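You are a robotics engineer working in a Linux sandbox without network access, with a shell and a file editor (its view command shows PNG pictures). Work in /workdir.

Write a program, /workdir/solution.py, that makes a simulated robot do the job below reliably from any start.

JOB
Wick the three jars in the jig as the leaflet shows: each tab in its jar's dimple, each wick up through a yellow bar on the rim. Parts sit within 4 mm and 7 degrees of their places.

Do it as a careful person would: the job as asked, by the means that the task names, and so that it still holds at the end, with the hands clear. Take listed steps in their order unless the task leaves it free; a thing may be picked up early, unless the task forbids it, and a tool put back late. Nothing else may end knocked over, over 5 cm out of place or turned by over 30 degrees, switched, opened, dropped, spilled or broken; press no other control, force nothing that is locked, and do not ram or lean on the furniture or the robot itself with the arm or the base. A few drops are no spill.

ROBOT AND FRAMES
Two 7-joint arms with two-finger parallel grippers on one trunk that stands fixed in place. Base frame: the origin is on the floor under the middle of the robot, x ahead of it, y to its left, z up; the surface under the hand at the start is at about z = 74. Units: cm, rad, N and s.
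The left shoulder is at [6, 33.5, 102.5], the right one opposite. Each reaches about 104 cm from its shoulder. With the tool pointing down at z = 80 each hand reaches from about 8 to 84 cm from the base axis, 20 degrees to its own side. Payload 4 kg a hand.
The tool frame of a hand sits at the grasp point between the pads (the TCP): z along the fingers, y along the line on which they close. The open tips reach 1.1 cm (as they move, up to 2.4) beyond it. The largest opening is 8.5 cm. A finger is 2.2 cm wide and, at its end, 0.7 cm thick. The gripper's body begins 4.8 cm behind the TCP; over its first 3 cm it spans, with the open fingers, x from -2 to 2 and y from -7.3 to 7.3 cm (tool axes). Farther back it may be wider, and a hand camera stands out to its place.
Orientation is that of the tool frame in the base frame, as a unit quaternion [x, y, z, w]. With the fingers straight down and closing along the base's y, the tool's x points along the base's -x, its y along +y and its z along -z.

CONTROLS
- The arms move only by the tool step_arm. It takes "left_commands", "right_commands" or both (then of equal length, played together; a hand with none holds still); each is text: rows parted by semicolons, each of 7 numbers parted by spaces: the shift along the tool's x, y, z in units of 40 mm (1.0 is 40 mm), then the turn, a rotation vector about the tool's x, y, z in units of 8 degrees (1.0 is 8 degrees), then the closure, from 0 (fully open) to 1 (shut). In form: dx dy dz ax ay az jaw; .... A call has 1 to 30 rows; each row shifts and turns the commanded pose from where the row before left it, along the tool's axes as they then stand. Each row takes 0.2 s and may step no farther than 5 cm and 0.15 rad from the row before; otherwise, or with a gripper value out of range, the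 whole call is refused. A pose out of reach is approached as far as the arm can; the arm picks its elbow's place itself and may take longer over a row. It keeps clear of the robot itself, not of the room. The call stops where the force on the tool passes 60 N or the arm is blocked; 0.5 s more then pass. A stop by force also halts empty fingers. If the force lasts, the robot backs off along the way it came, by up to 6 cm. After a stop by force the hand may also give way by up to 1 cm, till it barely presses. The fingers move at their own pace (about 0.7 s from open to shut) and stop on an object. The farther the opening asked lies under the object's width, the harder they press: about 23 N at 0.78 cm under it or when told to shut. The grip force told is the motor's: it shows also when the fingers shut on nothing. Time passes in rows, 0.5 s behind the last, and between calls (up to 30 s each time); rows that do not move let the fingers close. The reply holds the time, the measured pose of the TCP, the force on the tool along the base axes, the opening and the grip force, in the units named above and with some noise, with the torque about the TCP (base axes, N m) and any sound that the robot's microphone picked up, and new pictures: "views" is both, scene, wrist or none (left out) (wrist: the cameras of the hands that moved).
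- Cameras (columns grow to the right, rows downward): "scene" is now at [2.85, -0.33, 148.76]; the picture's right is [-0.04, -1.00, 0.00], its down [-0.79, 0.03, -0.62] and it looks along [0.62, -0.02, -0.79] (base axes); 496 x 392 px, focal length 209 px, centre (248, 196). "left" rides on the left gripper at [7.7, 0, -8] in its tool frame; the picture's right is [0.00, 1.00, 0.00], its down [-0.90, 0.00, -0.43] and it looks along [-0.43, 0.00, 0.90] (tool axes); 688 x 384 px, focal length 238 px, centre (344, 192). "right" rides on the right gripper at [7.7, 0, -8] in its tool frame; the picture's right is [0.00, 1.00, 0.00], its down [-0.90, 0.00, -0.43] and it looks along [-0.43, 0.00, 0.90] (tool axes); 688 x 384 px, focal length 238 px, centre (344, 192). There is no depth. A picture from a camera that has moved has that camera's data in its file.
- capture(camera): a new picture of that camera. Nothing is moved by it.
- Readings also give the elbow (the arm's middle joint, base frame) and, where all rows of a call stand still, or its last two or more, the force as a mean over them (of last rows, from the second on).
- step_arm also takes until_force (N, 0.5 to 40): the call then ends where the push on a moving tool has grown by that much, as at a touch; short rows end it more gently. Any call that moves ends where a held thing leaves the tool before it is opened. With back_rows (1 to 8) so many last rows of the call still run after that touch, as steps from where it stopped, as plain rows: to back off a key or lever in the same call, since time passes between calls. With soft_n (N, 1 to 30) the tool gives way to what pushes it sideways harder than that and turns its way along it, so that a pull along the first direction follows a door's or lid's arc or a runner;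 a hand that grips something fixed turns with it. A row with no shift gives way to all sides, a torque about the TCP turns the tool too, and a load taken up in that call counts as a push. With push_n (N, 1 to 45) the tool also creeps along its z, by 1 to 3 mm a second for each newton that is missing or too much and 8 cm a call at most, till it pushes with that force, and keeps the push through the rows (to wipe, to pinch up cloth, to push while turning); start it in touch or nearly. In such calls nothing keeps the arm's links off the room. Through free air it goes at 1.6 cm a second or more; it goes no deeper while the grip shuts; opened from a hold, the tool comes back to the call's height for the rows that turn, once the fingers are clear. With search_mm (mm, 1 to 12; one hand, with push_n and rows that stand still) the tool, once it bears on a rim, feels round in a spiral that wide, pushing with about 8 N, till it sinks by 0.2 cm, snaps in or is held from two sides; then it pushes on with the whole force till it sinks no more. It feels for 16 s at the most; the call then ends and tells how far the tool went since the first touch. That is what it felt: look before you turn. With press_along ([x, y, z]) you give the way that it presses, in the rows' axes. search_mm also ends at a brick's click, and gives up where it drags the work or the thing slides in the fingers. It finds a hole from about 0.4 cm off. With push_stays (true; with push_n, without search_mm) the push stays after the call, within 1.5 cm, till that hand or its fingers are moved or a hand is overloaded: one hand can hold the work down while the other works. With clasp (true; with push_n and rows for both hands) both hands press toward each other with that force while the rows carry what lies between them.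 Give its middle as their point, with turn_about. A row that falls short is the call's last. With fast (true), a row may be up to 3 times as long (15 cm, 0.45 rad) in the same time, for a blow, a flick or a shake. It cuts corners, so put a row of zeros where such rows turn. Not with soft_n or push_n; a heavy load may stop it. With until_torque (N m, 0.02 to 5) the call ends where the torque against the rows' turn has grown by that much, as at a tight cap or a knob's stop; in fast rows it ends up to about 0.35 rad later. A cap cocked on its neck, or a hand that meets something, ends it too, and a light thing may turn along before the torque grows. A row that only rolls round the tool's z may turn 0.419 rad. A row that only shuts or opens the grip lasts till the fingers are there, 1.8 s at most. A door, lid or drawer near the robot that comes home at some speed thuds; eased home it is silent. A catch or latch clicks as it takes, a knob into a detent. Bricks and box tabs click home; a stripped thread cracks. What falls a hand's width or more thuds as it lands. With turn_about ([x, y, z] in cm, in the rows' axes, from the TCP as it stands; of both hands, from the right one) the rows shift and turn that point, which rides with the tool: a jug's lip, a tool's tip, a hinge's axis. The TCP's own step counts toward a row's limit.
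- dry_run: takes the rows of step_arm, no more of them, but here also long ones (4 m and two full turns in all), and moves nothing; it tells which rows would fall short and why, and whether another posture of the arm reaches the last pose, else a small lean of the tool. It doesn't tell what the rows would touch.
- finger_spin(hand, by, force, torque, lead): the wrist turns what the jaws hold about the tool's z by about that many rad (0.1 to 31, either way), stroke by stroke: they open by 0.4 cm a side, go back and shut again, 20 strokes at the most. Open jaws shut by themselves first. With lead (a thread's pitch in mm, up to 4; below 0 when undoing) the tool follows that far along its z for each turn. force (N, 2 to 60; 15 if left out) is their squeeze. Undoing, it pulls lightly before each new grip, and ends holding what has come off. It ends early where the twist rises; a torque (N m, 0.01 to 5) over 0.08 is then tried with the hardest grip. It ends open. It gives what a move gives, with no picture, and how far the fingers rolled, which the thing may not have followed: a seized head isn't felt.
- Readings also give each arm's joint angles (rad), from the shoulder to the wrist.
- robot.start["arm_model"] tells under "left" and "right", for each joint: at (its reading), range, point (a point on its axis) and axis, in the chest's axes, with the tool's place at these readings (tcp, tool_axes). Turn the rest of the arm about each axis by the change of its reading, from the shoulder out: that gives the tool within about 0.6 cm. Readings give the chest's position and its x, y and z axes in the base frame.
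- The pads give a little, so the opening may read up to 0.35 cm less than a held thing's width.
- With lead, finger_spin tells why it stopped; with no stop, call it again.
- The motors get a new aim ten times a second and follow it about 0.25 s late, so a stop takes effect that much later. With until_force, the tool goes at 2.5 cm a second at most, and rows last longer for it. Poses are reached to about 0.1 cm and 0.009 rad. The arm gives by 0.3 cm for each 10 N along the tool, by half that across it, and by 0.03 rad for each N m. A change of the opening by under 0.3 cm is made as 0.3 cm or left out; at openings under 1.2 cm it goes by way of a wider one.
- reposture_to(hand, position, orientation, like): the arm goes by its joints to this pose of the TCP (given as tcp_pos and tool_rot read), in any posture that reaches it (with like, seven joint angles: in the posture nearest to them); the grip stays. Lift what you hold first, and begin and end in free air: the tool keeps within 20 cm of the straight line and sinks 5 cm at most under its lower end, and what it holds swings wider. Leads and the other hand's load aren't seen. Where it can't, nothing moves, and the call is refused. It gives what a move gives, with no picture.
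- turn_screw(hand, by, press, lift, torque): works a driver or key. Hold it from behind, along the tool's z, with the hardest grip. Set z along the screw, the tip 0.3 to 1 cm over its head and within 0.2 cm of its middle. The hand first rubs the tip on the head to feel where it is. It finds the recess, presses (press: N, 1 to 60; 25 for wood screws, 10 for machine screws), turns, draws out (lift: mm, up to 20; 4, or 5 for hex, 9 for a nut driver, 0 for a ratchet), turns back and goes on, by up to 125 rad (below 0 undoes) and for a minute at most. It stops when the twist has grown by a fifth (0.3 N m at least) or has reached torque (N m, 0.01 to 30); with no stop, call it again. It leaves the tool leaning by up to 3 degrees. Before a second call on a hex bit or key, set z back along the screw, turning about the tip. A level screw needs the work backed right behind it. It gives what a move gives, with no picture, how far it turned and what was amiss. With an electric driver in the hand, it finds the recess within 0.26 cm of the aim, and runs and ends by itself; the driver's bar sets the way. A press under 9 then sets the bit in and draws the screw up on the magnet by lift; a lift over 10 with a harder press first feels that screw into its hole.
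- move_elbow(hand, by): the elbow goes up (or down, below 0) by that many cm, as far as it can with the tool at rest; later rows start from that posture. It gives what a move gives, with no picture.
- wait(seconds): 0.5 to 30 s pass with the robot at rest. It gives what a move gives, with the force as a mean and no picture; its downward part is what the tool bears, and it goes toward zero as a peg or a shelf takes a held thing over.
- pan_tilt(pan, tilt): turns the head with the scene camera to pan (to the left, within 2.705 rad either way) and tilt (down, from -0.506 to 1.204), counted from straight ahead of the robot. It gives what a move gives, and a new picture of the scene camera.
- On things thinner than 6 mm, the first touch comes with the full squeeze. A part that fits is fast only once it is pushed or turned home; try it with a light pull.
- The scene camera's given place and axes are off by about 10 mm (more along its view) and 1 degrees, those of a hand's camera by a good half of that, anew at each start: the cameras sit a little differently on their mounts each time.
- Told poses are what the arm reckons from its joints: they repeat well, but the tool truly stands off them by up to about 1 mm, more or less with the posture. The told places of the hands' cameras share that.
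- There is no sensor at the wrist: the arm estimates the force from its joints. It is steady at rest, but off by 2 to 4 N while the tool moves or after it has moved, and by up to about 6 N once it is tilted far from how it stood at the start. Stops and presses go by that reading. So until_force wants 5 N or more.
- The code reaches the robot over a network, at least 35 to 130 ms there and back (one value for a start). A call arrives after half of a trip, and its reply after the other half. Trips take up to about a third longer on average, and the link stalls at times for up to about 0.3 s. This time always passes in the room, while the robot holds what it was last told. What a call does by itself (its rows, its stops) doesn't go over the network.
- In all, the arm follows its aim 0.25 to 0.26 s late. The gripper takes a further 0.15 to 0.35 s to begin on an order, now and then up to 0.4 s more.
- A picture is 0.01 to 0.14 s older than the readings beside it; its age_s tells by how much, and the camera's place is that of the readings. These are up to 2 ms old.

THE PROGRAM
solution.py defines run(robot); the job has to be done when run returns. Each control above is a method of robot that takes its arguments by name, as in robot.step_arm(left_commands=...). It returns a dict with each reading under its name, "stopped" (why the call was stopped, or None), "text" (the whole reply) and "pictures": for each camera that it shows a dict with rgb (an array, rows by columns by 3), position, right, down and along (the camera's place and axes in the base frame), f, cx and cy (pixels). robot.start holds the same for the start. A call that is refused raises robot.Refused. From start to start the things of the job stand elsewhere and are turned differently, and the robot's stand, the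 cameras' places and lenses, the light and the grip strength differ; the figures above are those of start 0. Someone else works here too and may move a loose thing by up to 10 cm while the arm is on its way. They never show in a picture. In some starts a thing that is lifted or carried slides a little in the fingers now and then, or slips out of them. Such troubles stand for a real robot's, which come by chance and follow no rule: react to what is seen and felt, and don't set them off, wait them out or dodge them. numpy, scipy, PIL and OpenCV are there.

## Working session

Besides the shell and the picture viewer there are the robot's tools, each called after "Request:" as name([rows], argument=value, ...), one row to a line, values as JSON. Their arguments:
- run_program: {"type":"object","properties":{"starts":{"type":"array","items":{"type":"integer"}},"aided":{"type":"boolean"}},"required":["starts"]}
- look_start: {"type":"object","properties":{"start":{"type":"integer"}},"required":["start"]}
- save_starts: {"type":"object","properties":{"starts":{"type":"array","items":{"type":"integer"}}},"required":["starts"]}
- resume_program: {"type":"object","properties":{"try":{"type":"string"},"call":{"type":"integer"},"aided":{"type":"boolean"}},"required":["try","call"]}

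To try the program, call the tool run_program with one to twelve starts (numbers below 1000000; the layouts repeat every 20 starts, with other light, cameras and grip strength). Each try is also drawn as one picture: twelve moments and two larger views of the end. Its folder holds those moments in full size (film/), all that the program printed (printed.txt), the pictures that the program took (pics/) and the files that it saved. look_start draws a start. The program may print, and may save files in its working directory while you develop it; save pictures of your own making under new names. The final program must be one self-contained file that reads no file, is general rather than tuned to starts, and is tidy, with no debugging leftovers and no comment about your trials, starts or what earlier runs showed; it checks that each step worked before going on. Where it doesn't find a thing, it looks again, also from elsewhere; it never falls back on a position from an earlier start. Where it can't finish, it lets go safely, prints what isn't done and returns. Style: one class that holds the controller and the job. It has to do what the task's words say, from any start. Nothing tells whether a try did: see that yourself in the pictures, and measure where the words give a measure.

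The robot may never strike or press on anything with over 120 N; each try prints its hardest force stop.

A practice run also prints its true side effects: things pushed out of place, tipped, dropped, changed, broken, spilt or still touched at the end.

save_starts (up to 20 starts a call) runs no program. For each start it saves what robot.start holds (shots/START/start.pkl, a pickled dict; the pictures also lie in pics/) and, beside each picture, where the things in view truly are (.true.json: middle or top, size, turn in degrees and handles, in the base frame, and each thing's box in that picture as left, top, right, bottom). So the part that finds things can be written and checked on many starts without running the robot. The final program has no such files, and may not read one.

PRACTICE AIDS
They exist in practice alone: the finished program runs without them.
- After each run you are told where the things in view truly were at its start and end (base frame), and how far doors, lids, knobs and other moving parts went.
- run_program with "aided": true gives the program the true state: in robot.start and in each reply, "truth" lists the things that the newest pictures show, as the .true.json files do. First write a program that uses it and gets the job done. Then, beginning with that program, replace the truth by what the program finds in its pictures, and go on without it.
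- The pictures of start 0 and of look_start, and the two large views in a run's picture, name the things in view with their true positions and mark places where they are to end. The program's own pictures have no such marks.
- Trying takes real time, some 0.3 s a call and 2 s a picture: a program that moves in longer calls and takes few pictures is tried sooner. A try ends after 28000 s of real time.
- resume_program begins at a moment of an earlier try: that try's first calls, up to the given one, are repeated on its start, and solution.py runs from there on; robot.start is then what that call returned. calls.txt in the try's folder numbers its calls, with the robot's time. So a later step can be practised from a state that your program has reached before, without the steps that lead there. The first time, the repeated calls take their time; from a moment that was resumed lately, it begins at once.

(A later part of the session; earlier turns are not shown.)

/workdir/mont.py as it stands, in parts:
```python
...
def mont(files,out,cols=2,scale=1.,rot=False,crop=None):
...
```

```bash
cd /workdir; cat src/e_job.py
```

```text
    # ------------------------------------------------------------------ planning a carry

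    def grips(self, part, frame, leans, any_way):
        """Ways to take a part from above; the leans are those of the tool once `frame` stands upright.

        With `any_way`, grips off centre or by the very tips count too.
        """
        standing = tilt(part.axes) < 45 * DEG
        headings = np.arange(0, 360, 90 if part.kind == "bar" else 30) * DEG
        for heading, lean in itertools.product(headings, leans):
            axes = frame @ tool_axes(heading, lean)
            if axes[2, 2] > -0.4 or abs(axes[2, 1]) > 0.5:
                continue
            endwise = axes[:, 1] @ part.axes[:, 2]
            if part.kind == "wick" and abs(endwise) > 0.9:
                axes = turn(np.sign(endwise) * np.cross(axes[:, 1], part.axes[:, 2])) @ axes
                ways = self.tab_grips(part, axes)
            elif part.kind != "bar" and abs(endwise) > 0.1:
                continue
            elif part.kind == "jar":
                ways = [(part.at + part.axes[:, 2] * (4.8 if standing else 3.2), 2 * JAR_RADIUS, 0.0)]
            elif part.kind == "wick" and standing:
                ahead = 1.1 * np.cos(lean) + 2.4 * np.sin(lean) - 0.85
                ways = [(part.at + frame @ ((WICK_LENGTH + 0.2) * UP - ahead * level(heading)), WICK_WIDTH,
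                         1.0 * (lean > 30 * DEG))]
            elif part.kind == "wick":
                ways = self.fallen_wick_grips(part, axes)
            else:
                ways = self.bar_grips(part, axes, any_way)
            for place, width, cost in ways:
                gap = min(FULL_GAP, max(width + (2.0 if part.kind == "jar" else 1.6), 3.0))
                yield Record(place=place, axes=axes, heading=heading, width=width, gap=gap,
                             cost=cost + 2 * abs(lean - 25 * DEG) + abs(axes[2, 1]))

    def low_place(self, spot, axes, width, lift, back=0.0):
        """Where the TCP goes to take a spot, with the lowest corner of the pads just above its support."""
        slant = np.arctan2(axes[2, 0], -axes[2, 2])
        tip, sin, cos = tip_reach(width), np.sin(abs(slant)), np.cos(slant)
        ahead = tip * sin - 1.1 * cos + np.clip(0.75 / np.tan(2 * abs(slant) + 1e-6), -1.0, 1.0)
        way = np.sign(slant) * unit(np.cross(UP, axes[:, 1]))
        support = max(self.floor(spot), spot[2] - 0.8)
        return np.array([*spot[:2], support + lift + 1.1 * sin + tip * cos]) - (ahead + back) * way

    def fallen_wick_grips(self, wick, axes):
        """Grips on the stick, best where it is well off the table."""
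        for along in (3.6, 2.6, 4.2, 5.0, 6.2, 7.6):
            spot = wick.at + along * wick.axes[:, 2]
            off = spot[2] - self.floor(spot)
            if off > 0.4:
                yield (self.low_place(spot, axes, WICK_WIDTH, 0.08), WICK_WIDTH,
                       0.5 * abs(along - 3.6) + 8 * max(0.0, 0.7 - off))

    def tab_grips(self, wick, axes):
        """Grips on the faces of a lying wick's tab, with the tips just above the stick."""
        for aside in (0.0, -0.7, 0.7):
            place = wick.at + axes @ [aside, 0.0, -tip_reach(TAB_THICKNESS) - 0.45]
            yield place, TAB_THICKNESS, 2.0 + abs(aside)

    def bar_grips(self, bar, axes, any_way):
        """Grips on a bar's ends or sides. The tips alone stay off the table when it is turned over."""
        by_ends = abs(axes[:, 1] @ bar.axes[:, 0]) > 0.7
        width = 2 * BAR_HALF[int(not by_ends)]
        offsets = ([(0, back) for back in (0, 0.35, 0.7)] if by_ends
                   else [(along, 0) for along in (0, -1.4, 1.4, -2.6, 2.6)])
        for lift, (along, back) in itertools.product((0.25, 0.6, 1.0), offsets if any_way else offsets[:1]):
            place = self.low_place(middle(bar) + along * bar.axes[:, 0], axes, width, lift, back)
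            x, _, z = ((bar.at + BAR_END @ bar.axes.T - place) @ axes).T
            if not back or np.mean((np.abs(x) < 1.1) & (z < tip_reach(width))) > 0.3:
                yield place, width, 5 * (lift - 0.25) + back + 0.5 * abs(along) + 0.5 * (not by_ends)

    def room_for(self, grip, part):
        """How much room the hand has as it takes a part; where that is too little, it opens less."""
        for gap in (grip.gap, min(grip.gap, grip.width + 0.9)):
            grip.gap, room = gap, min(self.clearance(grip.place[None], grip.axes[None], opening, [part])[0]
                                      for opening in (gap, grip.width))
            if room >= 0.15:
                break
            grip.cost += 2
        return room

    def carry_heights(self, part, foot):
        """How low a part's foot can pass at first, for what share of the straight way, and how high after.

        Wicks and bars may sink unseen between the pads, so they keep that much above everything.
        """
        way = np.linspace(middle(part), foot, 41) * [1, 1, 0]
        reach, margin = {"jar": (5.2, 1.0), "wick": (3.0 + 3.5 * np.sin(tilt(part.axes)), 2.2),
                         "bar": (8.0, 1.5)}[part.kind]
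        tops = [heights(thing)[1] * (distance_to(thing, way + middle(thing)[2] * UP) < reach)
                for thing in self.things if thing is not part and thing.kind != "leaflet"]
        need = np.maximum.accumulate(np.max(tops, 0).clip(max(self.table + TRAY_LIP, heights(part)[0])))
        step = np.argmax(np.arange(41) * (need[-1] - need))
        return need[step] + margin, step / 40, need[-1] + margin

    def plan_carry(self, hand, part, goals, frame, leans, any_way=True):
        """The best way to carry a part to one of the goals: (foot, yaw of `frame` there, cost)."""
        feet, yaws, costs = (np.array(column) for column in zip(*goals))
        swings = spin(yaws) @ frame.T
        costs[np.linalg.norm(rotvec(swings), axis=1) > 160 * DEG] = np.inf
        middles = feet + UP * half_height(part.kind, frame.T @ part.axes)
        profiles = [self.carry_heights(part, foot) for foot in feet]
        extra = 4.0 * (tilt(frame) > 40 * DEG)
        under = [wick for wick in self.known("wick") if np.linalg.norm((wick.at - feet[0])[:2]) < 1]
        plans = []
        for grip in self.grips(part, frame, leans, any_way):
            room = self.room_for(grip, part)
            places, ends = middles + swings @ (grip.place - middle(part)), swings @ grip.axes
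            lowest = places[0, 2] + tip_reach(grip.width) * ends[0, 2, 2] - 1.1 * abs(ends[0, 2, 0])
            fall = max(0.0, self.table + 0.1 - lowest)
            if room < 0.15 or fall > (0.35 if tilt(frame.T @ part.axes) < 45 * DEG else 0.7):
                continue
            places = places + fall * UP
            rooms = self.clearance(places, ends, min(FULL_GAP, grip.width + 1.2), [part, *under])
            totals = (costs + grip.cost + 2 * max(0, 1 - room) + 2 * np.maximum(0, 0.8 - rooms) + 4 * fall
                      + self.dice.uniform(0, min(part.misses, 3)))
            if part.kind != "bar":
                totals += 0.8 * np.abs(np.sin(grip.heading + yaws - bearing(self.jig.axes[:, 0])))
            hover = np.array([*grip.place[:2], max(self.table + TRAVEL_HEIGHT, grip.place[2] + 8)])
            start = grip.place + UP * (extra - heights(part)[0])
            for i in np.flatnonzero(np.isfinite(totals) & (rooms > 0.3)):
                (low, share, high), end = profiles[i], places[i] + UP * (extra - feet[i, 2])
                between, halfway = start + share * (end - start), turn(share * rotvec(swings[i])) @ grip.axes
                poses = [(hover, grip.axes), (grip.place, grip.axes), (start + low * UP, grip.axes),
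                         (between + low * UP, halfway), (between + high * UP, halfway),
                         (end + high * UP, ends[i]), (places[i], ends[i])]
                plans.append(Record(poses=poses, cost=totals[i], grip=grip, foot=feet[i]))
        return self.choose(hand, plans)

    def plan_seating(self, hand, part, station):
        if tilt(part.axes) > 10 * DEG:
            return None
        yaws = bearing(self.jig.axes[:, 0]) + np.arange(90, 450, 180 if part.kind == "bar" else 30) * DEG
        goals = [(self.seat(part.kind, station), yaw, 0.0) for yaw in yaws]
        return self.plan_carry(hand, part, goals, part.axes, np.array([15, 25, 35]) * DEG, any_way=False)

    def free_spots(self, hand, part):
        """Places on the bare table in front of the trays, the nearest to a part first."""
        spots = grid((45, 16 * SIDE[hand]), (8, 20), 4.0, self.table).reshape(-1, 3)
        room = np.min([spots[:, 1] - self.right_limit - 8,
                       *(distance_to(thing, spots + UP) for thing in self.things if thing is not part)], 0)
        chosen = []
        for spot in sorted(spots[room > 6], key=lambda spot: np.linalg.norm(spot - part.at)):
            if all(np.linalg.norm(spot - other) > 9 for other in chosen):
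                chosen.append(spot)
        return chosen[:5]

    def plan_righting(self, hand, part):
        """A way to stand a part on the bare table, a bar turned as it will be needed.

        A bar on its back is turned on to its side first.
        """
        frames = [part.axes]
        if part.kind == "bar" and tilt(part.axes) > 125 * DEG:
            frames = [part.axes @ turn([sense * np.pi / 2, 0, 0]) for sense in (-1, 1)]
        across, askew = bearing(self.jig.axes[:, 1]), 3.0 * (part.kind == "bar")
        goals = [(spot, across + off, 0.03 * np.linalg.norm(spot - part.at) + askew * abs(np.sin(off)))
                 for spot in self.free_spots(hand, part) for off in np.arange(0, 360, 30) * DEG]
        plans = [self.plan_carry(hand, part, goals, frame, np.arange(-55, 80, 10) * DEG)
                 for frame in frames if goals]
        return min(filter(None, plans), key=lambda plan: plan.total, default=None)

    def plan_shifting(self, hand, part):
        """A way to lay a fallen part down elsewhere, so that it can be righted from there."""
        if tilt(part.axes) < 45 * DEG:
            return None
        frame = spin(bearing(part.axes[:, 2 if abs(part.axes[2, 2]) < 0.7 else 1]))
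        (at, axes), spots = (part.at, part.axes), self.free_spots(hand, part)
        for off, spot in itertools.product((135, -45, 90, -90), spots):
            yaw = -SIDE[hand] * off * DEG
            plan = self.plan_carry(hand, part, [(spot, yaw, 0.0)], frame, np.arange(-25, 40, 10) * DEG)
            part.axes = spin(yaw) @ frame.T @ axes
            part.at = spot + UP * half_height(part.kind, axes) - part.axes[:, 2] * BODIES[part.kind][2] / 2
            helps = plan and self.plan_righting(hand, part)
            part.at, part.axes = at, axes
            if helps:
                return plan
        return None

    def plan_nudging(self, hand, part):
        """A way to push a part lengthwise, with shut fingers, out of a place where it can't be gripped."""
        low, lengths = max(heights(part)[0], self.floor(middle(part))), np.arange(0, 18, 0.5)
        centre, points = (spots * [1, 1, 0] + (low + 0.6) * UP for spots in (middle(part), outline(part)))
        long, plans = part.axes[:, 0 if part.kind == "bar" else 2], []
        for way in level(bearing(long) + np.arange(0, 360, 20) * DEG):
            forward = way @ long if part.kind == "wick" else abs(way @ long)
            if forward < 0.85 and abs(long[2]) < 0.7:
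                continue
            shifts = np.outer(lengths, way)
            room = np.min([distance_to(thing, points + shifts[:, None]).min(1)
                           for thing in self.things if thing is not part], 0)
            worth = np.minimum(room, 4) - 0.04 * (lengths + np.abs(centre + shifts - [50, 0, low]).sum(1))
            worth[(np.minimum.accumulate(room) < min(room[0], 0.4) - 0.3) | (lengths < 3)] = -np.inf
            behind = centre - way * (((centre - points) @ way).max() + 2.0)
            for heading, lean, aside in itertools.product(range(4), (-25, 0, 20, 40), (0, -0.5, 0.5)):
                axes = tool_axes(bearing(way) + heading * np.pi / 2, lean * DEG)
                start = (behind + aside * np.cross(UP, way) + (1.1 * abs(axes[2, 0]) - 0.35) * UP
                         - tip_reach(0.0) * axes[:, 2])
                end = start + shifts[worth.argmax()] + way
                if (np.isfinite(worth.max()) and self.clearance(start[None], axes[None], 0.0)[0] > 0.1
                        and self.clearance(np.linspace(start, end, 9), axes[None], 0.0, [part]).min() > 0.15):
                    poses = [(place, axes) for place in (start + (TRAVEL_HEIGHT - 2) * UP, start, end)]
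                    plans.append(Record(poses=poses, cost=abs(aside) - worth.max() - 5 * forward))
        return self.choose(hand, plans)

    # ------------------------------------------------------------------ handling

    def nudge(self, hand, part, plan):
        """Push a part gently along the table, and look where it has got to."""
        _, (start, axes), (end, _) = plan.poses
        if self.travel(hand, plan):
            self.set_gap(hand, 0.0)
            if not self.move(hand, start, axes, step=1.0, until_force=6):
                self.move(hand, end, axes, step=0.5, until_force=8)
                part.at = part.at + self.aim[hand][0] - start
        self.rise(hand)
        self.search(hand, part.kind, middle(part))

    def fetch(self, hand, part, plan):
        """Come down on a part, following it by eye, and grip it.

        Tells whether it is held; None if it is seen to lie otherwise than was planned for.
        """
        grip, (at, axes) = plan.grip, (part.at, part.axes)
        if not self.travel(hand, plan):
            return False
        near = max(heights(part)[1] + 3.5 - grip.place[2], 3.0)
        for rise, options in ((near, {}), (0.0, {"step": 1.5, "until_force": 8}), (0.0, {"step": 0.5})):
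            view = self.look(hand)
            spots = part.at + line((0, 0, 0), BODIES[part.kind][2] * UP, 6)[0] @ part.axes.T
            gone = in_sight(view, spots).mean() > 0.8 and not self.refit(part, [view])
            if gone and part.misses < 2 and tilt(part.axes) < 45 * DEG:
                return False
            swing = part.axes @ axes.T
            if np.linalg.norm(part.at - at) > 0.8 or np.linalg.norm(rotvec(swing)) > 8 * DEG:
                return None
            if self.gap[hand] != grip.gap:
                self.set_gap(hand, grip.gap)
            if self.move(hand, part.at + swing @ (grip.place - at) + rise * UP, swing @ grip.axes, **options):
                return False
        self.set_gap(hand, max(0.0, grip.width - 0.8))
        self.load = Record(hand=hand, part=part, width=grip.width, slid=0.0, sag=0.0)
        return self.holds()

    def holds(self):
        gap = self.reading[self.load.hand + "_finger_gap"]
        return max(0.2 * self.load.width, self.load.width - 0.35) < gap < self.load.width + 0.35

    def haul(self, place, axes=None, **options):
        """Move the hand with its load; tells whether it still has it and nothing was in the way."""
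        hand, part = self.load.hand, self.load.part
        before, before_axes = self.aim[hand]
        stopped = self.move(hand, place, axes, **{"step": 3.0, **options})
        swing = self.aim[hand][1] @ before_axes.T
        part.at, part.axes = self.aim[hand][0] + swing @ (part.at - before), swing @ part.axes
        return self.holds() and (not stopped or "until_force" in options)

    def convey(self, place, axes):
        """Move the load sideways; a jar goes in short legs, as one that sank could drag things along."""
        part, (start, start_axes) = self.load.part, self.aim[self.load.hand]
        if part.kind != "jar" or tilt(part.axes) > 10 * DEG:
            return self.haul(place, axes)
        swing, legs = rotvec(axes @ start_axes.T), int(np.ceil(np.linalg.norm(place - start) / 4))
        return all(self.hangs_true(self.look(self.load.hand))
                   and self.haul(start + share * (place - start), turn(share * swing) @ start_axes)
                   for share in np.linspace(0, 1, legs + 1)[1:])

    def bring(self, foot, **options):
        """Move the load's foot to a place, a bar squarely across the jig."""
        part, (place, axes) = self.load.part, self.aim[self.load.hand]
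        off = wrap(bearing(self.jig.axes[:, 1]) - bearing(part.axes[:, 0]), np.pi)
        swing = spin(off if part.kind == "bar" else 0.0)
        return self.haul(foot + swing @ (place - part.at), swing @ axes, **options)

    def hangs_true(self, view):
        """Whether the load is still held, and a jar has not sunk between the pads, upright or aslant."""
        def score(drop, lean):
            axes = turn(lean * DEG * view.tool[1][:, 1]) @ part.axes
            at = middle(part) - drop * UP - axes[:, 2] * JAR_HEIGHT / 2
            spread = (0.5, 0.5, 0, 0.1, 0.1, 0) if lean else (0.3, 0.3, 0, 0, 0, 0)
            return fit_contours([view], dark_rim_contours(), at, axes, spread)[2] - 0.03 * drop

        part = self.load.part
        if part.kind == "jar":
            high = max(score(drop, 0) for drop in (0.0, 0.4, 0.8))
            sunk = max(score(*way) for way in ((1.2, 0), (1.6, 0), (2.0, 0), (2.4, 0), (1.8, -18), (1.8, 18)))
            if sunk > high:
                self.load.sag = 2.4
        return self.holds() and not self.load.sag

    def watch_load(self):
        """Look how far the load has slid between the pads; gives the view."""
        load, part = self.load, self.load.part
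        view, seen = self.look(load.hand), Record(**vars(part))
        contours = tab_contours() if part.kind == "wick" else None
        if contours and in_sight(view, part.at + contours[0][0][0]).mean() < 0.4:
            return view
        if self.refit(seen, [view], contours):
            way = unit(np.cross(UP, self.aim[load.hand][1][:, 1]))
            slide = (seen.at - part.at) @ way
            if abs(load.slid + slide) < 0.8 and np.linalg.norm(seen.at - part.at - slide * way) < 0.45:
                part.at, load.slid = part.at + slide * way, load.slid + slide
        return view

    def take_aim(self, station):
        """Look at the load and at the station under it; tells whether both are as expected."""
        view = self.watch_load()
        found = self.refit_jig([view])
        if self.load.part.kind == "wick":
            found = self.refit(station.parts["jar"], [view], least=0.55) or found
        return self.hangs_true(view) and found

    def touch_down(self, spot):
        """Lower the load on to a spot; tells how far above it the load comes to rest."""
        part = self.load.part
        rests = self.bring([*spot[:2], part.at[2]]) and self.bring(spot - UP, step=0.4, until_force=6)
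        return part.at[2] - spot[2] if rests else np.inf

    def lower_into(self, station):
        """Lower the load until it rests in its seat; where it rests too high, feel round for the seat."""
        part = self.load.part
        entries, slack = {"jar": ((2.2,), 0.65), "wick": ((1.4,), 0.22), "bar": ((4.6, 1.3), 0.35)}[part.kind]
        for entry in entries:
            if not (self.take_aim(station)
                    and self.bring(self.seat(part.kind, station) + entry * UP, step=1.0, until_force=6)):
                return False
        if not self.take_aim(station):
            return False
        seat = self.seat(part.kind, station)
        shifts = ((0, 0), (0, 1), (0, -1), (1, 0), (-1, 0))
        spots, highs = [seat + 0.25 * self.jig.axes[:, :2] @ shift for shift in shifts], []
        for spot in spots:
            highs.append(self.touch_down(spot))
            if highs[-1] < slack or highs[-1] < min(highs[0] - 0.25, slack + 0.3):
                return True
            if not (np.isfinite(highs[-1]) and self.bring(part.at + 0.8 * UP)):
                return False
        self.load.sag = float(np.clip(min(highs), 0.0, 1.5))
        highs[0] -= 0.15
        return min(highs) < slack + 0.3 and np.isfinite(self.touch_down(spots[np.argmin(highs)]))

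    def let_go(self):
        """Open the fingers and rise clear of what they held."""
        hand, self.load, width = self.load.hand, None, self.load.width
        self.set_gap(hand, min(FULL_GAP, width + 1.3))
        self.rise(hand)
        self.set_gap(hand, FULL_GAP)

    def lower_to_rest(self):
        """Lower the load until it touches something; tells how far above the table that is."""
        part = self.load.part
        if self.holds():
            self.haul(self.aim[self.load.hand][0] - UP * (heights(part)[0] - self.table + 0.6),
                      step=0.4, until_force=5)
        return heights(part)[0] - self.table

    def put_down(self):
        """Set the load down at the nearest place that proves free, or else where it is."""
        hand, part, sag = self.load.hand, self.load.part, self.load.sag
        for spot in self.free_spots(hand, part):
            place, axes = self.aim[hand]
            down = place + spot - [*middle(part)[:2], heights(part)[0]]
            above = down + UP * (self.carry_heights(part, spot)[2] - self.table + sag)
            if (self.holds() and self.follow(hand, self.joints(hand)[None], above, axes, 12)[1][0] > 0
                    and self.clearance((down + 0.6 * UP)[None], axes[None], self.load.width, [part])[0] > 0
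                    and self.haul([*place[:2], max(place[2], above[2])]) and self.haul(above)
                    and self.lower_to_rest() < 0.9 + sag):
                break
        else:
            self.lower_to_rest()
        self.let_go()

    def accept(self, hand, part, station, views=()):
        """Count a part as placed at a station, if it is seen to be seated there."""
        part.at = np.array([*part.at[:2], self.seat(part.kind, station)[2]])
        station.parts[part.kind], station.threaded = part, False
        if views:
            self.refit_jig(views)
        return self.verify(hand, station, views)

    def carry(self, hand, part, plan, station=None):
        """Carry a part to a station or to the bare table; tells whether it is then seen seated."""
        held = self.fetch(hand, part, plan)
        lifted, across, raised, over = plan.poses[2:6]
        arrived = held and self.haul(*lifted, step=0.6) and self.convey(*across) and self.haul(*raised)
        if arrived and station and part.kind != "jar":
            self.watch_load()
        arrived = arrived and self.convey(*over)
        if arrived and station and self.lower_into(station):
            self.let_go()
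            if self.accept(hand, part, station, self.glance(hand)):
                return True
        elif arrived and not station and self.lower_to_rest() < 0.9:
            self.let_go()
        elif self.load:
            self.put_down()
        part.misses += 1
        self.rise(hand)
        if held is not None or part.misses > 2:
            self.search(hand, part.kind, middle(part))
        return False

    # ------------------------------------------------------------------ the job

    def tackle(self, kind, station):
        """Take one step toward having a part of this kind at a station; tells whether it is now there."""
        seat, strays = self.seat(kind, station), self.strays(station)
        hand = HAND_FOR[strays[0].kind if strays else kind]
        self.park(HANDS[hand == "left"])
        if not strays and not self.loose(kind):
            self.search(hand, kind, seat - [6, -16 * SIDE[hand], 0])
        parts = strays[:1] or sorted(self.loose(kind), key=lambda part: (
            part.misses, self.carry_heights(part, seat)[2], np.linalg.norm(part.at - seat)))
        for part in strays[:1]:
            if (part.kind == kind and part.misses < 2 and tilt(part.axes) < 10 * DEG
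                    and np.linalg.norm(part.at - seat) < 0.6):
                part.misses += 2
                return self.accept(hand, part, station)
        for part in [] if strays else parts:
            plan = self.plan_seating(hand, part, station)
            if plan:
                return self.carry(hand, part, plan, station)
        for part in parts:
            plan = self.plan_righting(hand, part) or self.plan_shifting(hand, part)
            if plan:
                return self.carry(hand, part, plan)
        for part in parts:
            plan = self.plan_nudging(hand, part)
            if plan:
                self.nudge(hand, part, plan)
                return False
        station.tries[kind] += TRIES // 2
        return False

    def next_step(self):
        """All jars, then all wicks, then all bars, each first to the pocket farthest from their side."""
        for done, kind in enumerate(KINDS):
            source = np.array([62.0, 35.0 * SIDE[HAND_FOR[kind]], self.table])
            for station in sorted(self.stations, key=lambda s: -np.linalg.norm(self.seat("jar", s) - source)):
                if len(station.parts) == done and station.tries[kind] < TRIES:
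                    return kind, station
        return None, None

    def work(self):
        for hand in ("right", "left"):
            self.park(HANDS[hand == "left"])
            if not self.survey(hand):
                print(f"The things on the {hand} were not found.")
                return
        checked_by = None
        while True:
            kind, station = self.next_step()
            hand = HAND_FOR.get(kind, "right")
            if checked_by != hand or kind is None:
                checked_by = hand if self.inspect(hand) else None
                if checked_by and kind is None:
                    return
            else:
                station.tries[kind] += 1
                if not self.tackle(kind, station):
                    checked_by = None

    def finish(self):
        """Let go safely, take the hands clear and tell what is left undone."""
        if self.load:
            self.put_down()
        for hand in HANDS:
            self.park(hand)
        for station, name in zip(self.stations, ("far", "middle", "near")):
            for kind in KINDS[len(station.parts):]:
                print(f"Not done: the {kind} at the {name} pocket.")


def run(robot):
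    job = WickingJob(robot)
    try:
        job.work()
    except Exception as error:
        print("The job was cut short:", repr(error))
    job.finish()
```

```bash
cd /workdir; cat src/d_look.py; cat dev.py; ls runs/029_start205/pics | grep png | tr '\n' ' '
```

```text
    # ------------------------------------------------------------------ looking

    def known(self, kind):
        return [thing for thing in self.things if thing.kind == kind]

    def loose(self, kind):
        """The known parts of a kind that are not in their places."""
        return [part for part in self.known(kind)
                if not any(station.parts.get(kind) is part for station in self.stations)]

    def note(self, kind, at, axes, misses=0):
        self.things.append(Record(kind=kind, at=at, axes=axes, misses=misses))
        return self.things[-1]

    def forget(self, *things):
        self.things = [thing for thing in self.things if not any(thing is other for other in things)]

    def look(self, hand):
        self.send(hand, [(np.zeros(3), np.zeros(3))] * 2, views="wrist")
        view = make_view(self.reading["pictures"][hand], self.mount[hand], self.pose(hand),
                         self.reading[hand + "_finger_gap"])
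        return tint(hide_hand(view, 2 if self.load else 4), self.wood[hand])

    def tour(self, hand, centre, vantages=VANTAGES):
        """Views of the table round a point, from several sides."""
        side, views = SIDE[hand], []
        inward = unit(np.array([58.0, 20.0 * side, centre[2] + 1e-3]) - centre) * [1, 1, 0]
        self.set_gap(hand, FULL_GAP)
        for heading, lean, (x, y, z) in vantages:
            plans = []
            for shift, swing in itertools.product((0, 4, 8, 12), (0, -25, 25, -50, 50)):
                axes = tool_axes((heading * side + swing) * DEG, lean * DEG)
                place = centre + [x, y * side, z] + shift * inward - axes @ CAMERA
                if self.clearance(place[None], axes[None], FULL_GAP)[0] > 2:
                    plans.append(Record(poses=[(place, axes)], cost=shift / 4 + abs(swing) / 25))
            plan = self.choose(hand, plans)
            if plan and self.travel(hand, plan):
                views.append(self.look(hand))
        return views

    def glance(self, hand):
        """Two slanting views of what the hand has just let go of, from above it."""
        (place, axes), views = self.aim[hand], []
        for angle in (135, 225, 180, 100, 260, 50, 310):
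            there = place + 9 * level(bearing(np.cross(UP, axes[:, 1])) + angle * DEG)
            way = np.linspace(self.aim[hand][0], there, 6)
            if (self.follow(hand, self.joints(hand)[None], there, axes, 5)[1][0] > 0
                    and self.clearance(way, axes[None], FULL_GAP).min() > 1):
                self.move(hand, there)
                views.append(self.look(hand))
            if len(views) == 2:
                break
        return views or [self.look(hand)]

    def survey(self, hand):
        """Find the tray on a hand's side, calibrate that hand's camera over it, and find the parts."""
        side = SIDE[hand]
        for x, y in ((53, 22), (58, 34), (58, 10), (44, 22)):
            views = self.tour(hand, np.array([x, y * side, self.table]), OVERVIEW)
            if not views:
                continue
            self.wood[hand] = wood_colour(views, self.table)
            trays = [tray for tray in find_trays([tint(views[0], self.wood[hand])], self.table)
                     if side * tray[0][1] > 0]
            if not trays:
                continue
            tray, yaw = trays[-(side > 0)]
            if hand == "right":
                self.find_room(views, tray)
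            centre = tray - [4, 3 * side, 0]
            views += self.tour(hand, centre)
            if len(views) < 4:
                continue
            self.mount[hand], specks, misfit = calibrate(views, centre, self.table + TRAY_FLOOR)
            on_tray = np.linalg.norm(specks - tray, axis=1) < 10
            if misfit > 0.4 or on_tray.sum() < 15:
                self.mount[hand] = np.zeros(6)
                continue
            table = np.percentile(specks[on_tray, 2], 15) - TRAY_FLOOR
            if abs(table - self.table) > 0.3:
                self.table = table
            self.wood[hand] = wood_colour(views, self.table)
            views = [tint(view, self.wood[hand]) for view in views]
            again = [new for new in find_trays(views, self.table) if np.linalg.norm(new[0] - tray) < 5]
            tray, yaw = again[0] if again else (tray, yaw)
            self.note("tray", tray, spin(yaw))
            if hand == "right":
                self.find_room(views, tray)
            if not self.locate_jig(hand, views):
                return False
            for kind in KINDS:
                if HAND_FOR[kind] == hand:
                    self.scan(kind, views, centre)
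                    if len(self.known(kind)) < 3:
                        self.search(hand, kind, centre)
            return True
        return False

    def find_room(self, views, tray):
        """The wall to the right of the right tray, and the leaflet behind the middle of the table.

        As long as no wall is seen, the arm is given no more room than it needs for that tray.
        """
        at, _, score = find_border(views, tray - [0, 16, 0], -np.pi / 2, 30, 36, edge)
        self.right_limit = at[1] + 1 if score > 0.45 else min(self.right_limit, tray[1] - 28)
        at, yaw, score = find_border(views, np.array([68, tray[1] + 22, self.table]), 0.0, 25, 14, to_paper)
        if score > 0.4:
            self.forget(*self.known("leaflet"))
            self.note("leaflet", at + [-0.5, 6, 0], spin(yaw))

    def follow_trays(self, views, centre):
        """Note where a tray near this point now stands, if it has been moved."""
        for at, yaw in find_trays(views, self.table):
            tray = min(self.known("tray"), key=lambda tray: np.linalg.norm(tray.at - at))
            moved = np.linalg.norm(tray.at - at) + 10 * abs(wrap(yaw - bearing(tray.axes[:, 0]), np.pi))
            if 1.5 < moved < 25 and np.linalg.norm(at - centre) < 20:
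                tray.at, tray.axes = at, spin(yaw)

    def locate_jig(self, hand, views):
        """Find the jig anywhere between the trays; what stands in it is taken to have gone with it."""
        for y in (0, 10, -10, None):
            empty = [station.slot for station in self.stations if not station.parts]
            filled = [station.slot for station in self.stations if station.parts]
            at, axes, score = find_jig(views, self.table, (60, 2), (18, 24), empty, filled)
            if score > 0.5:
                self.jig = self.jig or self.note("jig", at, axes)
                self.shift_jig(at, axes)
                return True
            if y is None:
                return False
            views = self.tour(hand, np.array([60.0, y, self.table]))

    def shift_jig(self, at, axes):
        swing, before = spin(bearing(axes[:, 0]) - bearing(self.jig.axes[:, 0])), self.jig.at
        for thing in [self.jig, *(part for station in self.stations for part in station.parts.values())]:
            thing.at, thing.axes = at + swing @ (thing.at - before), swing @ thing.axes

    def refit_jig(self, views):
        empty = [station.slot for station in self.stations if not station.parts]
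        spread = np.array([0.4, 0.4, 0, 0, 0, 0.03]) / (2 if len(views) == 1 else 1)
        at, axes, score = fit_contours(views, jig_contours(empty), self.jig.at, self.jig.axes, spread)
        if score > 0.42:
            self.shift_jig(at, axes)
        return score > 0.42

    def refit(self, part, views, contours=None, least=0.48):
        """Follow a part's small shifts over the table; tells whether it is still seen there."""
        fallen = tilt(part.axes) > 45 * DEG
        if part.kind == "bar":
            fits = [fit_bar(views, part.at, part.axes, (1, 1, 0, 0, 0, 0.3))]
            if not self.load:
                spot = middle(part)
                rolled = resting_bars(views, spot, bearing(part.axes[:, 0]), self.support(spot))
                fits += [(at, axes, score - 0.1) for at, axes, score in rolled]
            at, axes, score = best_of(fits)
        else:
            shape = wick_contours if part.kind == "wick" else jar_contours if fallen else rim_contours
            at, axes, score = fit_contours(views, contours or shape(), part.at, part.axes,
                                           (0.5, 0.5, 0, 0, 0, 0.1 * fallen))
            score += 0.3 * label_shows(views, at, axes) - 0.1 if shape is jar_contours else 0.0
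        if score > (0.72 if part.kind == "bar" else least):
            part.at, part.axes = at, axes
        return score > least

    def footing(self, points):
        """The height at which an upright jar or wick would stand at these points."""
        height = np.where(beside(self.jig, points) < 0, heights(self.jig)[1], self.floor(points))
        for station in self.stations:
            seat = self.seat("jar", station)
            inside = np.linalg.norm((points - seat)[..., :2], axis=-1) < 2.0
            height = np.where(inside, seat[2] + (DIMPLE_FLOOR + 0.2) * bool(station.parts), height)
        return height

    def support(self, spot):
        """The height of what a bar with its middle near this spot most likely rests on."""
        tops = [heights(thing)[1] for thing in (self.jig, *self.known("jar")) if beside(thing, spot) < 0]
        return min([self.floor(spot), *tops, *(top - BAR_FEET for top in tops[1:])],
                   key=lambda height: abs(height + 0.9 - spot[2]))

    def scan(self, kind, views, centre, half=18.0):
        """Find anew the loose parts of a kind round a point."""
        def take(fits, least):
            found = [Record(kind=kind, at=at, axes=axes, score=score) for at, axes, score in fits]
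            for part in found:
                part.misses = max((old.misses for old in self.forgotten if old.kind == kind
                                   and np.linalg.norm(middle(old) - middle(part)) < 1.5), default=0)
                aside = np.abs(middle(part) - centre)[:2].max()
                part.score -= 0.02 * max(0, part.misses - 2) + 0.015 * max(0, aside - 13)
            for part in sorted(found, key=lambda part: -part.score):
                if (part.score > least and len(self.known(kind)) < 3
                        and all(distance_to(other, middle(part)) > apart for other in self.known(kind))
                        and all(distance_to(other, middle(part)) > 0.5 for other in self.known("leaflet"))):
                    self.note(kind, part.at, part.axes, part.misses)

        apart = {"jar": 2.2, "wick": 0.5, "bar": 0.4}[kind]
        before = [part for part in self.loose(kind) if np.abs(middle(part) - centre)[:2].max() < half - 4]
        self.forget(*before)
        self.forgotten += before
        points = grid(centre, half, 0.2, self.table)
        points[..., 2] = self.footing(points)
        if kind == "bar":
            take(find_bars(views, centre, half, self.table, self.support), 0.6)
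        elif kind == "jar":
            take(find_upright(views, rim_contours, points), 0.48)
            if len(self.known(kind)) < 3:
                take(find_fallen_jars(views, centre, half, self.table), 0.62)
        else:
            take(find_upright(views, wick_contours, points), 0.5)
            if len(self.known(kind)) < 3:
                take(find_fallen_wicks(views, centre, half, self.table), 0.56)

    def search(self, hand, kind, near):
        """Look for the parts of a kind, first round a point and then farther afield."""
        near = np.array([*near[:2], self.table])
        farther = [np.array([x, y * SIDE[hand], self.table]) for x in (44, 66) for y in (-14, 12, 36)]
        for centre in [near, *sorted(farther, key=lambda spot: np.linalg.norm(spot - near))]:
            views = self.tour(hand, centre)
            if len(views) >= 3:
                self.follow_trays(views, centre)
                self.scan(kind, views, centre)
                if len(self.known(kind)) == 3:
                    return

    # ------------------------------------------------------------------ checking

    def seat(self, kind, station):
        """Where a part of this kind belongs at a station."""
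        if kind == "jar":
            return self.jig.at + self.jig.axes @ [station.slot * POCKET_PITCH, 0, POCKET_FLOOR]
        return station.parts["jar"].at + UP * (DIMPLE_FLOOR if kind == "wick" else JAR_HEIGHT - BAR_FEET)

    def jar_is_seated(self, station, views):
        jar = station.parts["jar"]
        return self.refit(jar, views, least=0.45) and np.linalg.norm(jar.at - self.seat("jar", station)) < 0.5

    def wick_is_seated(self, station, views):
        wick, seat = station.parts["wick"], self.seat("wick", station)
        wick.at, wick.axes, _ = fit_contours(views, wick_contours(), seat, np.eye(3),
                                             (0.3, 0.3, 0, 0.1, 0.1, 0))
        return (trace(views, stick_contours(), wick.at[None], wick.axes)[0] > 0.4
                and np.linalg.norm(wick.at - seat) < 0.33 and tilt(wick.axes) < 5 * DEG)

    def bar_is_seated(self, station, views):
        bar, seat = station.parts["bar"], self.seat("bar", station)
        across = self.jig.axes @ spin(np.pi / 2)
        bar.at, bar.axes, score = fit_bar(views, seat, across, (0.5, 0.5, 0.1, 0.03, 0.03, 0.2))
        under = bar.at + self.seat("wick", station) - seat
        tip = fit_contours(views, stick_contours(16, 6.8), under, np.eye(3), (0.12, 0.12, 0, 0, 0, 0))[2]
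        station.threaded = station.threaded or tip > 0.35
        return (score > 0.6 and station.threaded and np.linalg.norm(bar.at - seat) < 0.37
                and abs(bar.axes[2, 0]) < 3 * DEG and abs(bar.axes[:, 0] @ self.jig.axes[:, 0]) < 6 * DEG)

    def judge(self, station, views):
        """Whether a station's topmost part is in its place; None if these views don't show."""
        kind = KINDS[len(station.parts) - 1]
        height = {"jar": JAR_HEIGHT, "wick": 5.0, "bar": 1.0}[kind]
        spots = self.seat(kind, station) + circle(2.0, height, 8)[0]
        views = [view for view in views if in_sight(view, spots).mean() > 0.8]
        if not views:
            return None
        if kind != "jar":
            self.refit(station.parts["jar"], views)
        test = {"jar": self.jar_is_seated, "wick": self.wick_is_seated, "bar": self.bar_is_seated}[kind]
        return test(station, views)

    def verify(self, hand, station, views):
        """Check a station's topmost part, in doubt from closer by; one that is amiss is loose again."""
        if not station.parts or self.strays(station) or self.judge(station, views):
            return True
        views = self.tour(hand, self.seat("jar", station), INSPECTION)
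        if len(views) < 2 or self.judge(station, views):
            return True
        station.parts.popitem()
        return False

    def strays(self, station):
        """The loose parts that are in the way at a station, the highest first."""
        seat = self.seat("jar", station)
        near = [part for kind in KINDS for part in self.loose(kind)
                if distance_to(part, np.array([*seat[:2], middle(part)[2]])) < JAR_RADIUS + 0.5]
        return sorted(near, key=lambda part: (part.kind != "bar", -middle(part)[2]))

    def inspect(self, hand):
        """Look the whole jig over; tells whether all that was placed is still in its place."""
        self.park(HANDS[hand == "left"])
        views = self.tour(hand, self.jig.at, INSPECTION)
        if len(views) >= 2 and not self.refit_jig(views):
            self.locate_jig(hand, views)
        for station in self.stations:
            kind = KINDS[len(station.parts) - 1]
            if not self.verify(hand, station, views):
                self.search(hand, kind, self.seat("jar", station))
                return False
        return True
import json,numpy as np,cv2,glob
from PIL import Image
def load(f):
    d=json.load(open(f.replace('.png','.json')))
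    p={k:(np.array(v) if isinstance(v,list) else v) for k,v in d.items()}
    p['rgb']=np.array(Image.open(f).convert('RGB')); return p
def pics(run,hand): return sorted(glob.glob(f'runs/{run}/pics/*_{hand}.png'),key=lambda f:int(f.split('/')[-1].split('_')[0]))
import pickle
def dataset(run):
    """[(tag, hand, picture, reading)]"""
    log=pickle.load(open(f'runs/{run}/log.pkl','rb')); files={c:pics(run,c) for c in('left','right','scene')}; out=[]
    for r in log:
        for c in r['pics']:
            f=files[c].pop(0); p=load(f); p['file']=f
            assert np.allclose(p['position'],r['pics'][c]['position'],atol=.02),f
            out.append((r['tag'],c,p,r))
    return out
000_left.png 000_right.png 000_scene.png 006_right.png 009_right.png 012_right.png 014_right.png 017_right.png 021_right.png 026_left.png 030_left.png 033_left.png 035_left.png 038_left.png 042_left.png 046_left.png 048_left.png 051_left.png 053_left.png 057_left.png 059_left.png 064_left.png 067_left.png 069_left.png 071_left.png 073_left.png 077_left.png 079_left.png 081_left.png 084_left.png 086_left.png 094_left.png 097_left.png 099_left.png 103_left.png 105_left.png 110_left.png 112_left.png 114_left.png 116_left.png 120_left.png 122_left.png 124_left.png 126_left.png 128_left.png 136_left.png 139_left.png 141_left.png 144_left.png 147_left.png 151_left.png 153_left.png 162_left.png 165_left.png 167_left.png 169_left.png 173_left.png 177_left.png 179_left.png 181_left.png 183_left.png 187_left.png 191_left.png 193_left.png 195_left.png 198_left.png 201_left.png 203_left.png 207_left.png 209_left.png 212_left.png 214_left.png 216_left.png 219_left.png 221_left.png 223_left.png 225_left.png 227_left.png 241_left.png 243_left.png 247_left.png 249_left.png 251_left.png 254_left.png 256_left.png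 259_left.png 261_left.png 264_left.png 268_left.png 270_left.png 272_left.png 274_left.png 278_left.png 282_left.png 284_left.png 286_left.png 288_left.png 291_left.png 295_left.png 297_left.png 299_left.png 301_left.png 304_left.png 308_left.png 310_left.png 313_left.png 315_left.png 318_left.png 322_left.png 324_left.png 326_left.png 328_left.png 331_left.png 335_left.png 337_left.png 339_left.png 341_left.png 344_left.png 348_left.png 350_left.png 352_left.png 355_left.png 358_left.png 360_left.png 367_left.png 369_left.png 371_left.png 374_left.png 377_left.png 380_left.png 382_left.png 385_left.png 387_left.png 390_left.png 393_left.png 395_left.png 397_left.png 399_left.png 403_left.png 407_left.png 409_left.png 411_left.png 413_left.png 416_left.png 420_left.png 422_left.png 424_left.png 426_left.png 429_left.png 433_left.png 435_left.png 437_left.png 439_left.png 442_left.png 445_left.png 448_left.png 450_left.png 452_left.png 455_left.png 458_left.png 460_left.png 463_left.png 465_left.png 468_left.png 471_left.png 473_left.png 475_left.png 478_left.png 481_left.png 484_left.png 486_left.png 488_left.png 490_left.png 494_left.png 497_left.png 499_left.png 501_left.png 504_left.png 506_left.png 508_left.png 510_left.png 514_left.png 518_right.png 520_right.png 522_right.png 524_right.png 527_right.png 529_right.png 535_right.png 537_right.png 540_right.png 547_right.png 549_right.png 551_right.png 554_right.png 556_right.png 565_right.png 567_right.png 569_right.png 571_right.png 575_right.png 578_right.png 580_right.png 582_right.png 585_right.png 587_right.png 589_right.png 591_right.png 594_right.png 596_right.png 602_right.png 604_right.png 606_right.png 614_right.png 616_right.png 618_right.png 620_right.png 622_right.png 628_right.png 630_right.png 632_right.png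 634_right.png 641_right.png 643_right.png 645_right.png 648_right.png 650_right.png 656_right.png 658_right.png 660_right.png 662_right.png 669_right.png 671_right.png 674_right.png 676_right.png 678_right.png 
```

```bash
cd /workdir; cat src/b3_scan.py; cat mont.py
```

```text
# ---------------------------------------------------------------------- searching the table


def mean_over(views, points, channel):
    """The mean of a channel over the views that see each point, and how many do."""
    total, count = 0.0, 0
    for view in views:
        pixels = project(view, points).astype(np.float32)
        seen = pick(view.free, pixels, cv2.INTER_NEAREST)
        total, count = total + seen * pick(channel(view), pixels), count + seen
    return total / np.maximum(count, 1), count


def find_trays(views, table):
    """Centre and yaw of each teal tray that is seen whole, from right to left."""
    step = 0.25
    points = grid((60.0, 0.0), (35.0, 70.0), step, table + TRAY_LIP - 0.2)
    teal = mean_over(views, points, lambda view: view.teal)[0] > 0.3
    labels, count = ndimage.label(ndimage.binary_opening(teal, iterations=2))
    trays = []
    for label in range(1, count + 1):
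        centre, size, angle = cv2.minAreaRect(points[labels == label][:, :2].astype(np.float32))
        if np.abs(np.sort(size) - 2 * np.sort(TRAY_HALF)).max() < 2.0:
            trays.append((np.array([*centre, table]), (angle + 90 * (size[0] < size[1])) * DEG))
    return sorted(trays, key=lambda tray: tray[0][1])


def find_border(views, start, way, span, length, measure):
    """The clearest straight border on the table that crosses a path: a point, its bearing, a score."""
    curve = line((0.0, -length / 2, 0.0), (0.0, length / 2, 0.0), 40)
    far, yaw = (a.ravel() for a in np.meshgrid(np.arange(0, span, 0.15), np.arange(-14, 15, 0.7) * DEG))
    places = start + np.outer(far, level(way))
    scores = trace(views, [(curve, measure, 0.1)], places, spin(way + yaw))
    return places[scores.argmax()], way + yaw[scores.argmax()], scores.max()


def to_paper(view, before, at, after):
    """A step to something lighter and less brown on the curve's right."""
    step = (pick(view.colour, before) - pick(view.colour, after)) @ np.float32([1.0, 0.0, -1.0])
    return step / (np.abs(step) + 0.3)


def find_jig(views, table, centre, half, empty, filled):
    """The jig, with jars in the filled slots: its place, axes and score."""
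    step = 0.25
    points = grid(centre, np.add(half, POCKET_PITCH), step, table)
    mouths = sweep(views, pocket_contours([0], 16), points)
    rims = sweep(views, rim_contours(14), points + POCKET_FLOOR * UP) if filled else None
    places, yaws = [], []
    for yaw in np.arange(-90, 90, 2) * DEG:
        pitch = POCKET_PITCH / step * level(yaw)[:2]
        rows = sum(ndimage.shift(rims if slot in filled else mouths, -slot * pitch, order=1)
                   for slot in (-1, 0, 1))
        for i in summits(rows, 8, 6):
            places.append(points[i])
            yaws.append(yaw)
    contours, axes = jig_contours(empty), spin(np.array(yaws))
    return best_of(fit_contours(views, contours, places[i], axes[i], (0.6, 0.6, 0, 0, 0, 0.06))
                   for i in np.argsort(-trace(views, contours, np.array(places), axes))[:5])


def find_upright(views, contours, points):
    """Fits of an upright, round part at the likeliest points of a lattice."""
    scores = sweep(views, contours(14), points)
    return [fit_contours(views, contours(), points[i], np.eye(3), (0.4, 0.4, 0, 0, 0, 0))
            for i in summits(scores, 8, 10)]


def find_rods(volume, points, length, count):
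    """Middles and directions of straight rods that lie in the highs of a volume."""
    corner, step = points[0, 0, 0], points[1, 0, 0, 0] - points[0, 0, 0, 0]

    def way(angles):
        return np.cos(angles[:, 1:]) * level(angles[:, 0]) + np.sin(angles[:, 1:]) * UP

    def along(rods, share=1.0):
        marks = np.linspace(-0.5, 0.5, 15)[:, None] * share * length
        spots = rods[:, None, :3] + marks * way(rods[:, 3:])[:, None]
        return ndimage.map_coordinates(volume, np.moveaxis((spots - corner) / step, -1, 0), order=1).mean(1)

    angles = np.array([(yaw, rise) for rise in np.arange(0, 90, 7) * DEG
                       for yaw in np.arange(0, 2 * np.pi, 7 * DEG / np.cos(rise))])
    seeds = []
    for i in summits(volume, 3, 150):
        rods = np.column_stack([np.tile(points[i], (len(angles), 1)), angles])
        scores = along(rods, 0.5)
        seeds.append((scores.max(), rods[scores.argmax()]))
    found = []
    for score, seed in sorted(seeds, key=lambda seed: -seed[0]):
        if score < 0.2 or len(found) == count:
            break
        if any(abs((seed[:3] - at) @ to) < length / 2 + 0.3
               and np.linalg.norm(np.cross(seed[:3] - at, to)) < 3 * step for at, to in found):
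            continue
        slid = seed + np.outer(np.linspace(-0.5, 0.5, 21) * length, [*way(seed[None, 3:])[0], 0, 0])
        rod = climb(along, slid[along(slid).argmax()], (step, step, step, 0.06, 0.06), 2)[0]
        found.append((rod[:3], way(rod[None, 3:])[0]))
    return found


def lattice(centre, half, step, low, high):
    return np.stack([grid(centre, half, step, z) for z in np.arange(low, high, step)], 2)


def best_of(fits):
    return max(fits, key=lambda fit: fit[2])


def resting_bars(views, spot, yaw, support):
    """Fits of a bar that rests on each of its long faces in turn, or on an edge and its feet."""
    for roll, doubt in ((0, 0), (90, 0), (180, 0), (270, 0), (60, 0.03), (300, 0.03)):
        axes = spin(yaw) @ turn([roll * DEG, 0, 0])
        at = spot - axes[:, 2] * BAR_HEIGHT / 2
        at[2] = support - (np.concatenate(BAR_BLOCKS) @ axes[2]).min()
        at, axes, score = fit_bar(views, at, axes, (1, 1, 0, 0, 0, 0.3))
        yield at, axes, score - doubt


def find_bars(views, centre, half, table, support):
    """Fits of bars that rest on any of their long faces, or lie aslant."""
    points = lattice(centre, half, 0.4, table, table + 12)
    share, count = mean_over(views, points, lambda view: (view.yellow > 0.3).astype(np.float32))
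    volume = ndimage.gaussian_filter(((share > 0.75) & (count > 1)).astype(np.float32), 1.2)
    fits = []
    for spot, way in find_rods(volume, points, 2 * BAR_HALF[0], 8):
        tries = list(resting_bars(views, spot, bearing(way), support(spot)))
        for quarter in range(4):
            axes = spin(bearing(way)) @ turn([0, -np.arcsin(way[2]), 0]) @ turn([quarter * np.pi / 2, 0, 0])
            at, axes, score = fit_bar(views, spot - axes[:, 2] * 0.9, axes, (1, 1, 1, 0.2, 0.2, 0.3))
            tries.append((at, axes, score - 0.2))
        fits.append(best_of(tries))
    return fits


def pointing(way):
    """Axes with z along this way and y level."""
    return spin(bearing(way)) @ turn([0, np.arccos(np.clip(way[2], -1, 1)), 0])


def find_fallen_wicks(views, centre, half, table):
    """Fits of wicks that lie or lean in any direction."""
    def thin_lights(view):
        rise = cv2.morphologyEx(view.light, cv2.MORPH_TOPHAT, np.ones((7, 7)))
        return blur(rise / (rise + 0.15), 0.8)

    points = lattice(centre, half, 0.2, table, table + 11)
    share, count = mean_over(views, points, thin_lights)
    fits = []
    for spot, way in find_rods(share * (count > 2), points, WICK_LENGTH - 0.6, 10):
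        ends = [(spot + (slide - WICK_LENGTH / 2) * to, pointing(to))
                for to in (way, -way) for slide in np.arange(-1.5, 1.6, 0.15)]
        at, axes = (np.array(column) for column in zip(*ends))
        best = trace(views, wick_contours(), at, axes).argmax()
        at, axes, score = fit_contours(views, wick_contours(), at[best], axes[best],
                                       (0.4, 0.4, 0.4, 0.1, 0.1, 0))
        fits.append((at, pointing(axes[:, 2]), score))
    return fits


def label_shows(views, at, axes):
    """How clearly a jar at this pose shows its cream label against the glass above it, from 0 to 1."""
    outward = level(np.arange(0, 360, 10) * DEG) @ axes.T
    label, glass = (at + JAR_RADIUS * outward + z * axes[:, 2] for z in (np.mean(JAR_LABEL), 4.6))
    marks = [0.0]
    for view in views:
        facing = ((unit(view.place - label) * outward).sum(1) > 0.25) & in_sight(view, label)
        light, teal, yellow = pick(view.colour, project(view, label)).T
        cream = (np.abs(teal - 0.15) < 0.25) & (np.abs(yellow + 0.2) < 0.35)
        marks.extend((cream * np.clip((light - pick(view.light, project(view, glass))) / 0.2, 0, 1))[facing])
    return np.mean(marks)


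def find_fallen_jars(views, centre, half, table):
    """Fits of jars that lie or lean in any direction."""
    def edges(view):
        steep = np.linalg.norm(cv2.morphologyEx(view.colour, cv2.MORPH_GRADIENT, np.ones((3, 3))), axis=-1)
        return blur(steep / (steep + 0.3), 1.0)

    step, margin, lifts = 0.3, 15, 10
    points = lattice(centre, half + margin * step, step, table, table + 11.7)
    volume = mean_over(views, points, edges)[0]
    size, rings = len(volume) - 2 * margin, np.concatenate([curve[0] for curve, _, _ in jar_contours(14)])
    best, ways = np.zeros((size, size)), np.zeros((size, size, 2, 3))
    for lean in np.arange(18, 100, 12) * DEG:
        for yaw in np.arange(0, 2 * np.pi, 12 * DEG / np.sin(lean)):
            way = np.sin(lean) * level(yaw) + np.cos(lean) * UP
            foot = JAR_RADIUS * np.sin(lean) * UP - JAR_HEIGHT / 2 * way * [1, 1, 0]
            cells = np.round((foot + rings @ pointing(way).T) / step).astype(int) + [margin, margin, 0]
            scores = sum(volume[i:i + size, j:j + size, k:k + lifts] for i, j, k in cells)
            better = scores.max(2) > best
            best[better], ways[better, 0] = scores.max(2)[better], way
            ways[better, 1] = foot + np.outer(scores.argmax(2)[better] * step, UP)
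    fits = []
    for i, j in summits(best, 5, 8):
        way, foot = ways[i, j]
        foot = foot + points[i + margin, j + margin, 0]
        for at, to in ((foot, way), (foot + sum(JAR_LABEL) * way, -way)):
            at, axes, score = fit_contours(views, jar_contours(), at, pointing(to),
                                           (0.5, 0.5, 0.5, 0.15, 0.15, 0.15))
            fits.append((at, pointing(axes[:, 2]), score + 0.3 * label_shows(views, at, axes)))
    return fits
import sys
from PIL import Image, ImageDraw
def mont(files,out,cols=2,scale=1.,rot=False,crop=None):
    ims=[]
    for f in files:
        im=Image.open(f).convert('RGB')
        if crop: im=im.crop(crop)
        if rot: im=im.rotate(180)
        im=im.resize((int(im.width*scale),int(im.height*scale)),Image.BICUBIC)
        ImageDraw.Draw(im).text((3,3),'/'.join(f.split('/')[-3::2]),fill=(255,0,0)); ims.append(im)
    w=max(i.width for i in ims);h=max(i.height for i in ims)
    W=Image.new('RGB',(w*cols,h*((len(ims)+cols-1)//cols)))
    for i,im in enumerate(ims): W.paste(im,((i%cols)*w,(i//cols)*h))
    W.save(out)
```

```bash
cd /workdir; python3 -c "
from mont import mont
R='runs/029_start205/pics/'
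mont([R+'%03d_left.png'%n for n in (46,48,51,53,57,59,64,67,69,71,73,77)],'m1.png',cols=3,scale=0.8,rot=True)
mont([R+'%03d_left.png'%n for n in (79,81,84,86,94,97,99,103,105,110,112,114)],'m2.png',cols=3,scale=0.8,rot=True)
"; sed -n 40,100p runs/029_start205/calls.txt | awk '{printf "%s:%s:%s ", $1,$2,substr($4,1,4)}'
```

```text
40:103.2:repo 41:104.2:step 42:105.4:step 43:106.5:step 44:107.6:step 45:110.0:step 46:111.0:step 47:111.7:step 48:113.7:step 49:115.0:step 50:116.0:step 51:117.0:step 52:118.0:step 53:119.0:step 54:120.0:step 55:121.0:step 56:122.0:step 57:123.0:step 58:123.9:step 59:125.1:step 60:125.9:step 61:126.8:step 62:127.9:step 63:128.9:step 64:129.9:step 65:130.9:step 66:131.9:step 67:132.9:step 68:133.7:step 69:134.7:step 70:135.5:step 71:137.9:step 72:139.0:step 73:140.4:step 74:141.6:step 75:142.8:step 76:143.7:step 77:145.1:step 78:146.1:step 79:149.7:repo 80:150.7:step 81:151.9:step 82:152.9:step 83:153.8:step 84:156.2:step 85:157.2:step 86:158.0:step 87:159.9:step 88:161.2:step 89:162.4:step 90:163.4:step 91:164.4:step 92:165.5:step 93:166.5:step 94:167.5:step 95:168.5:step 96:169.6:step 97:170.3:step 98:171.3:step 99:172.3:step 100:173.3:step 
```

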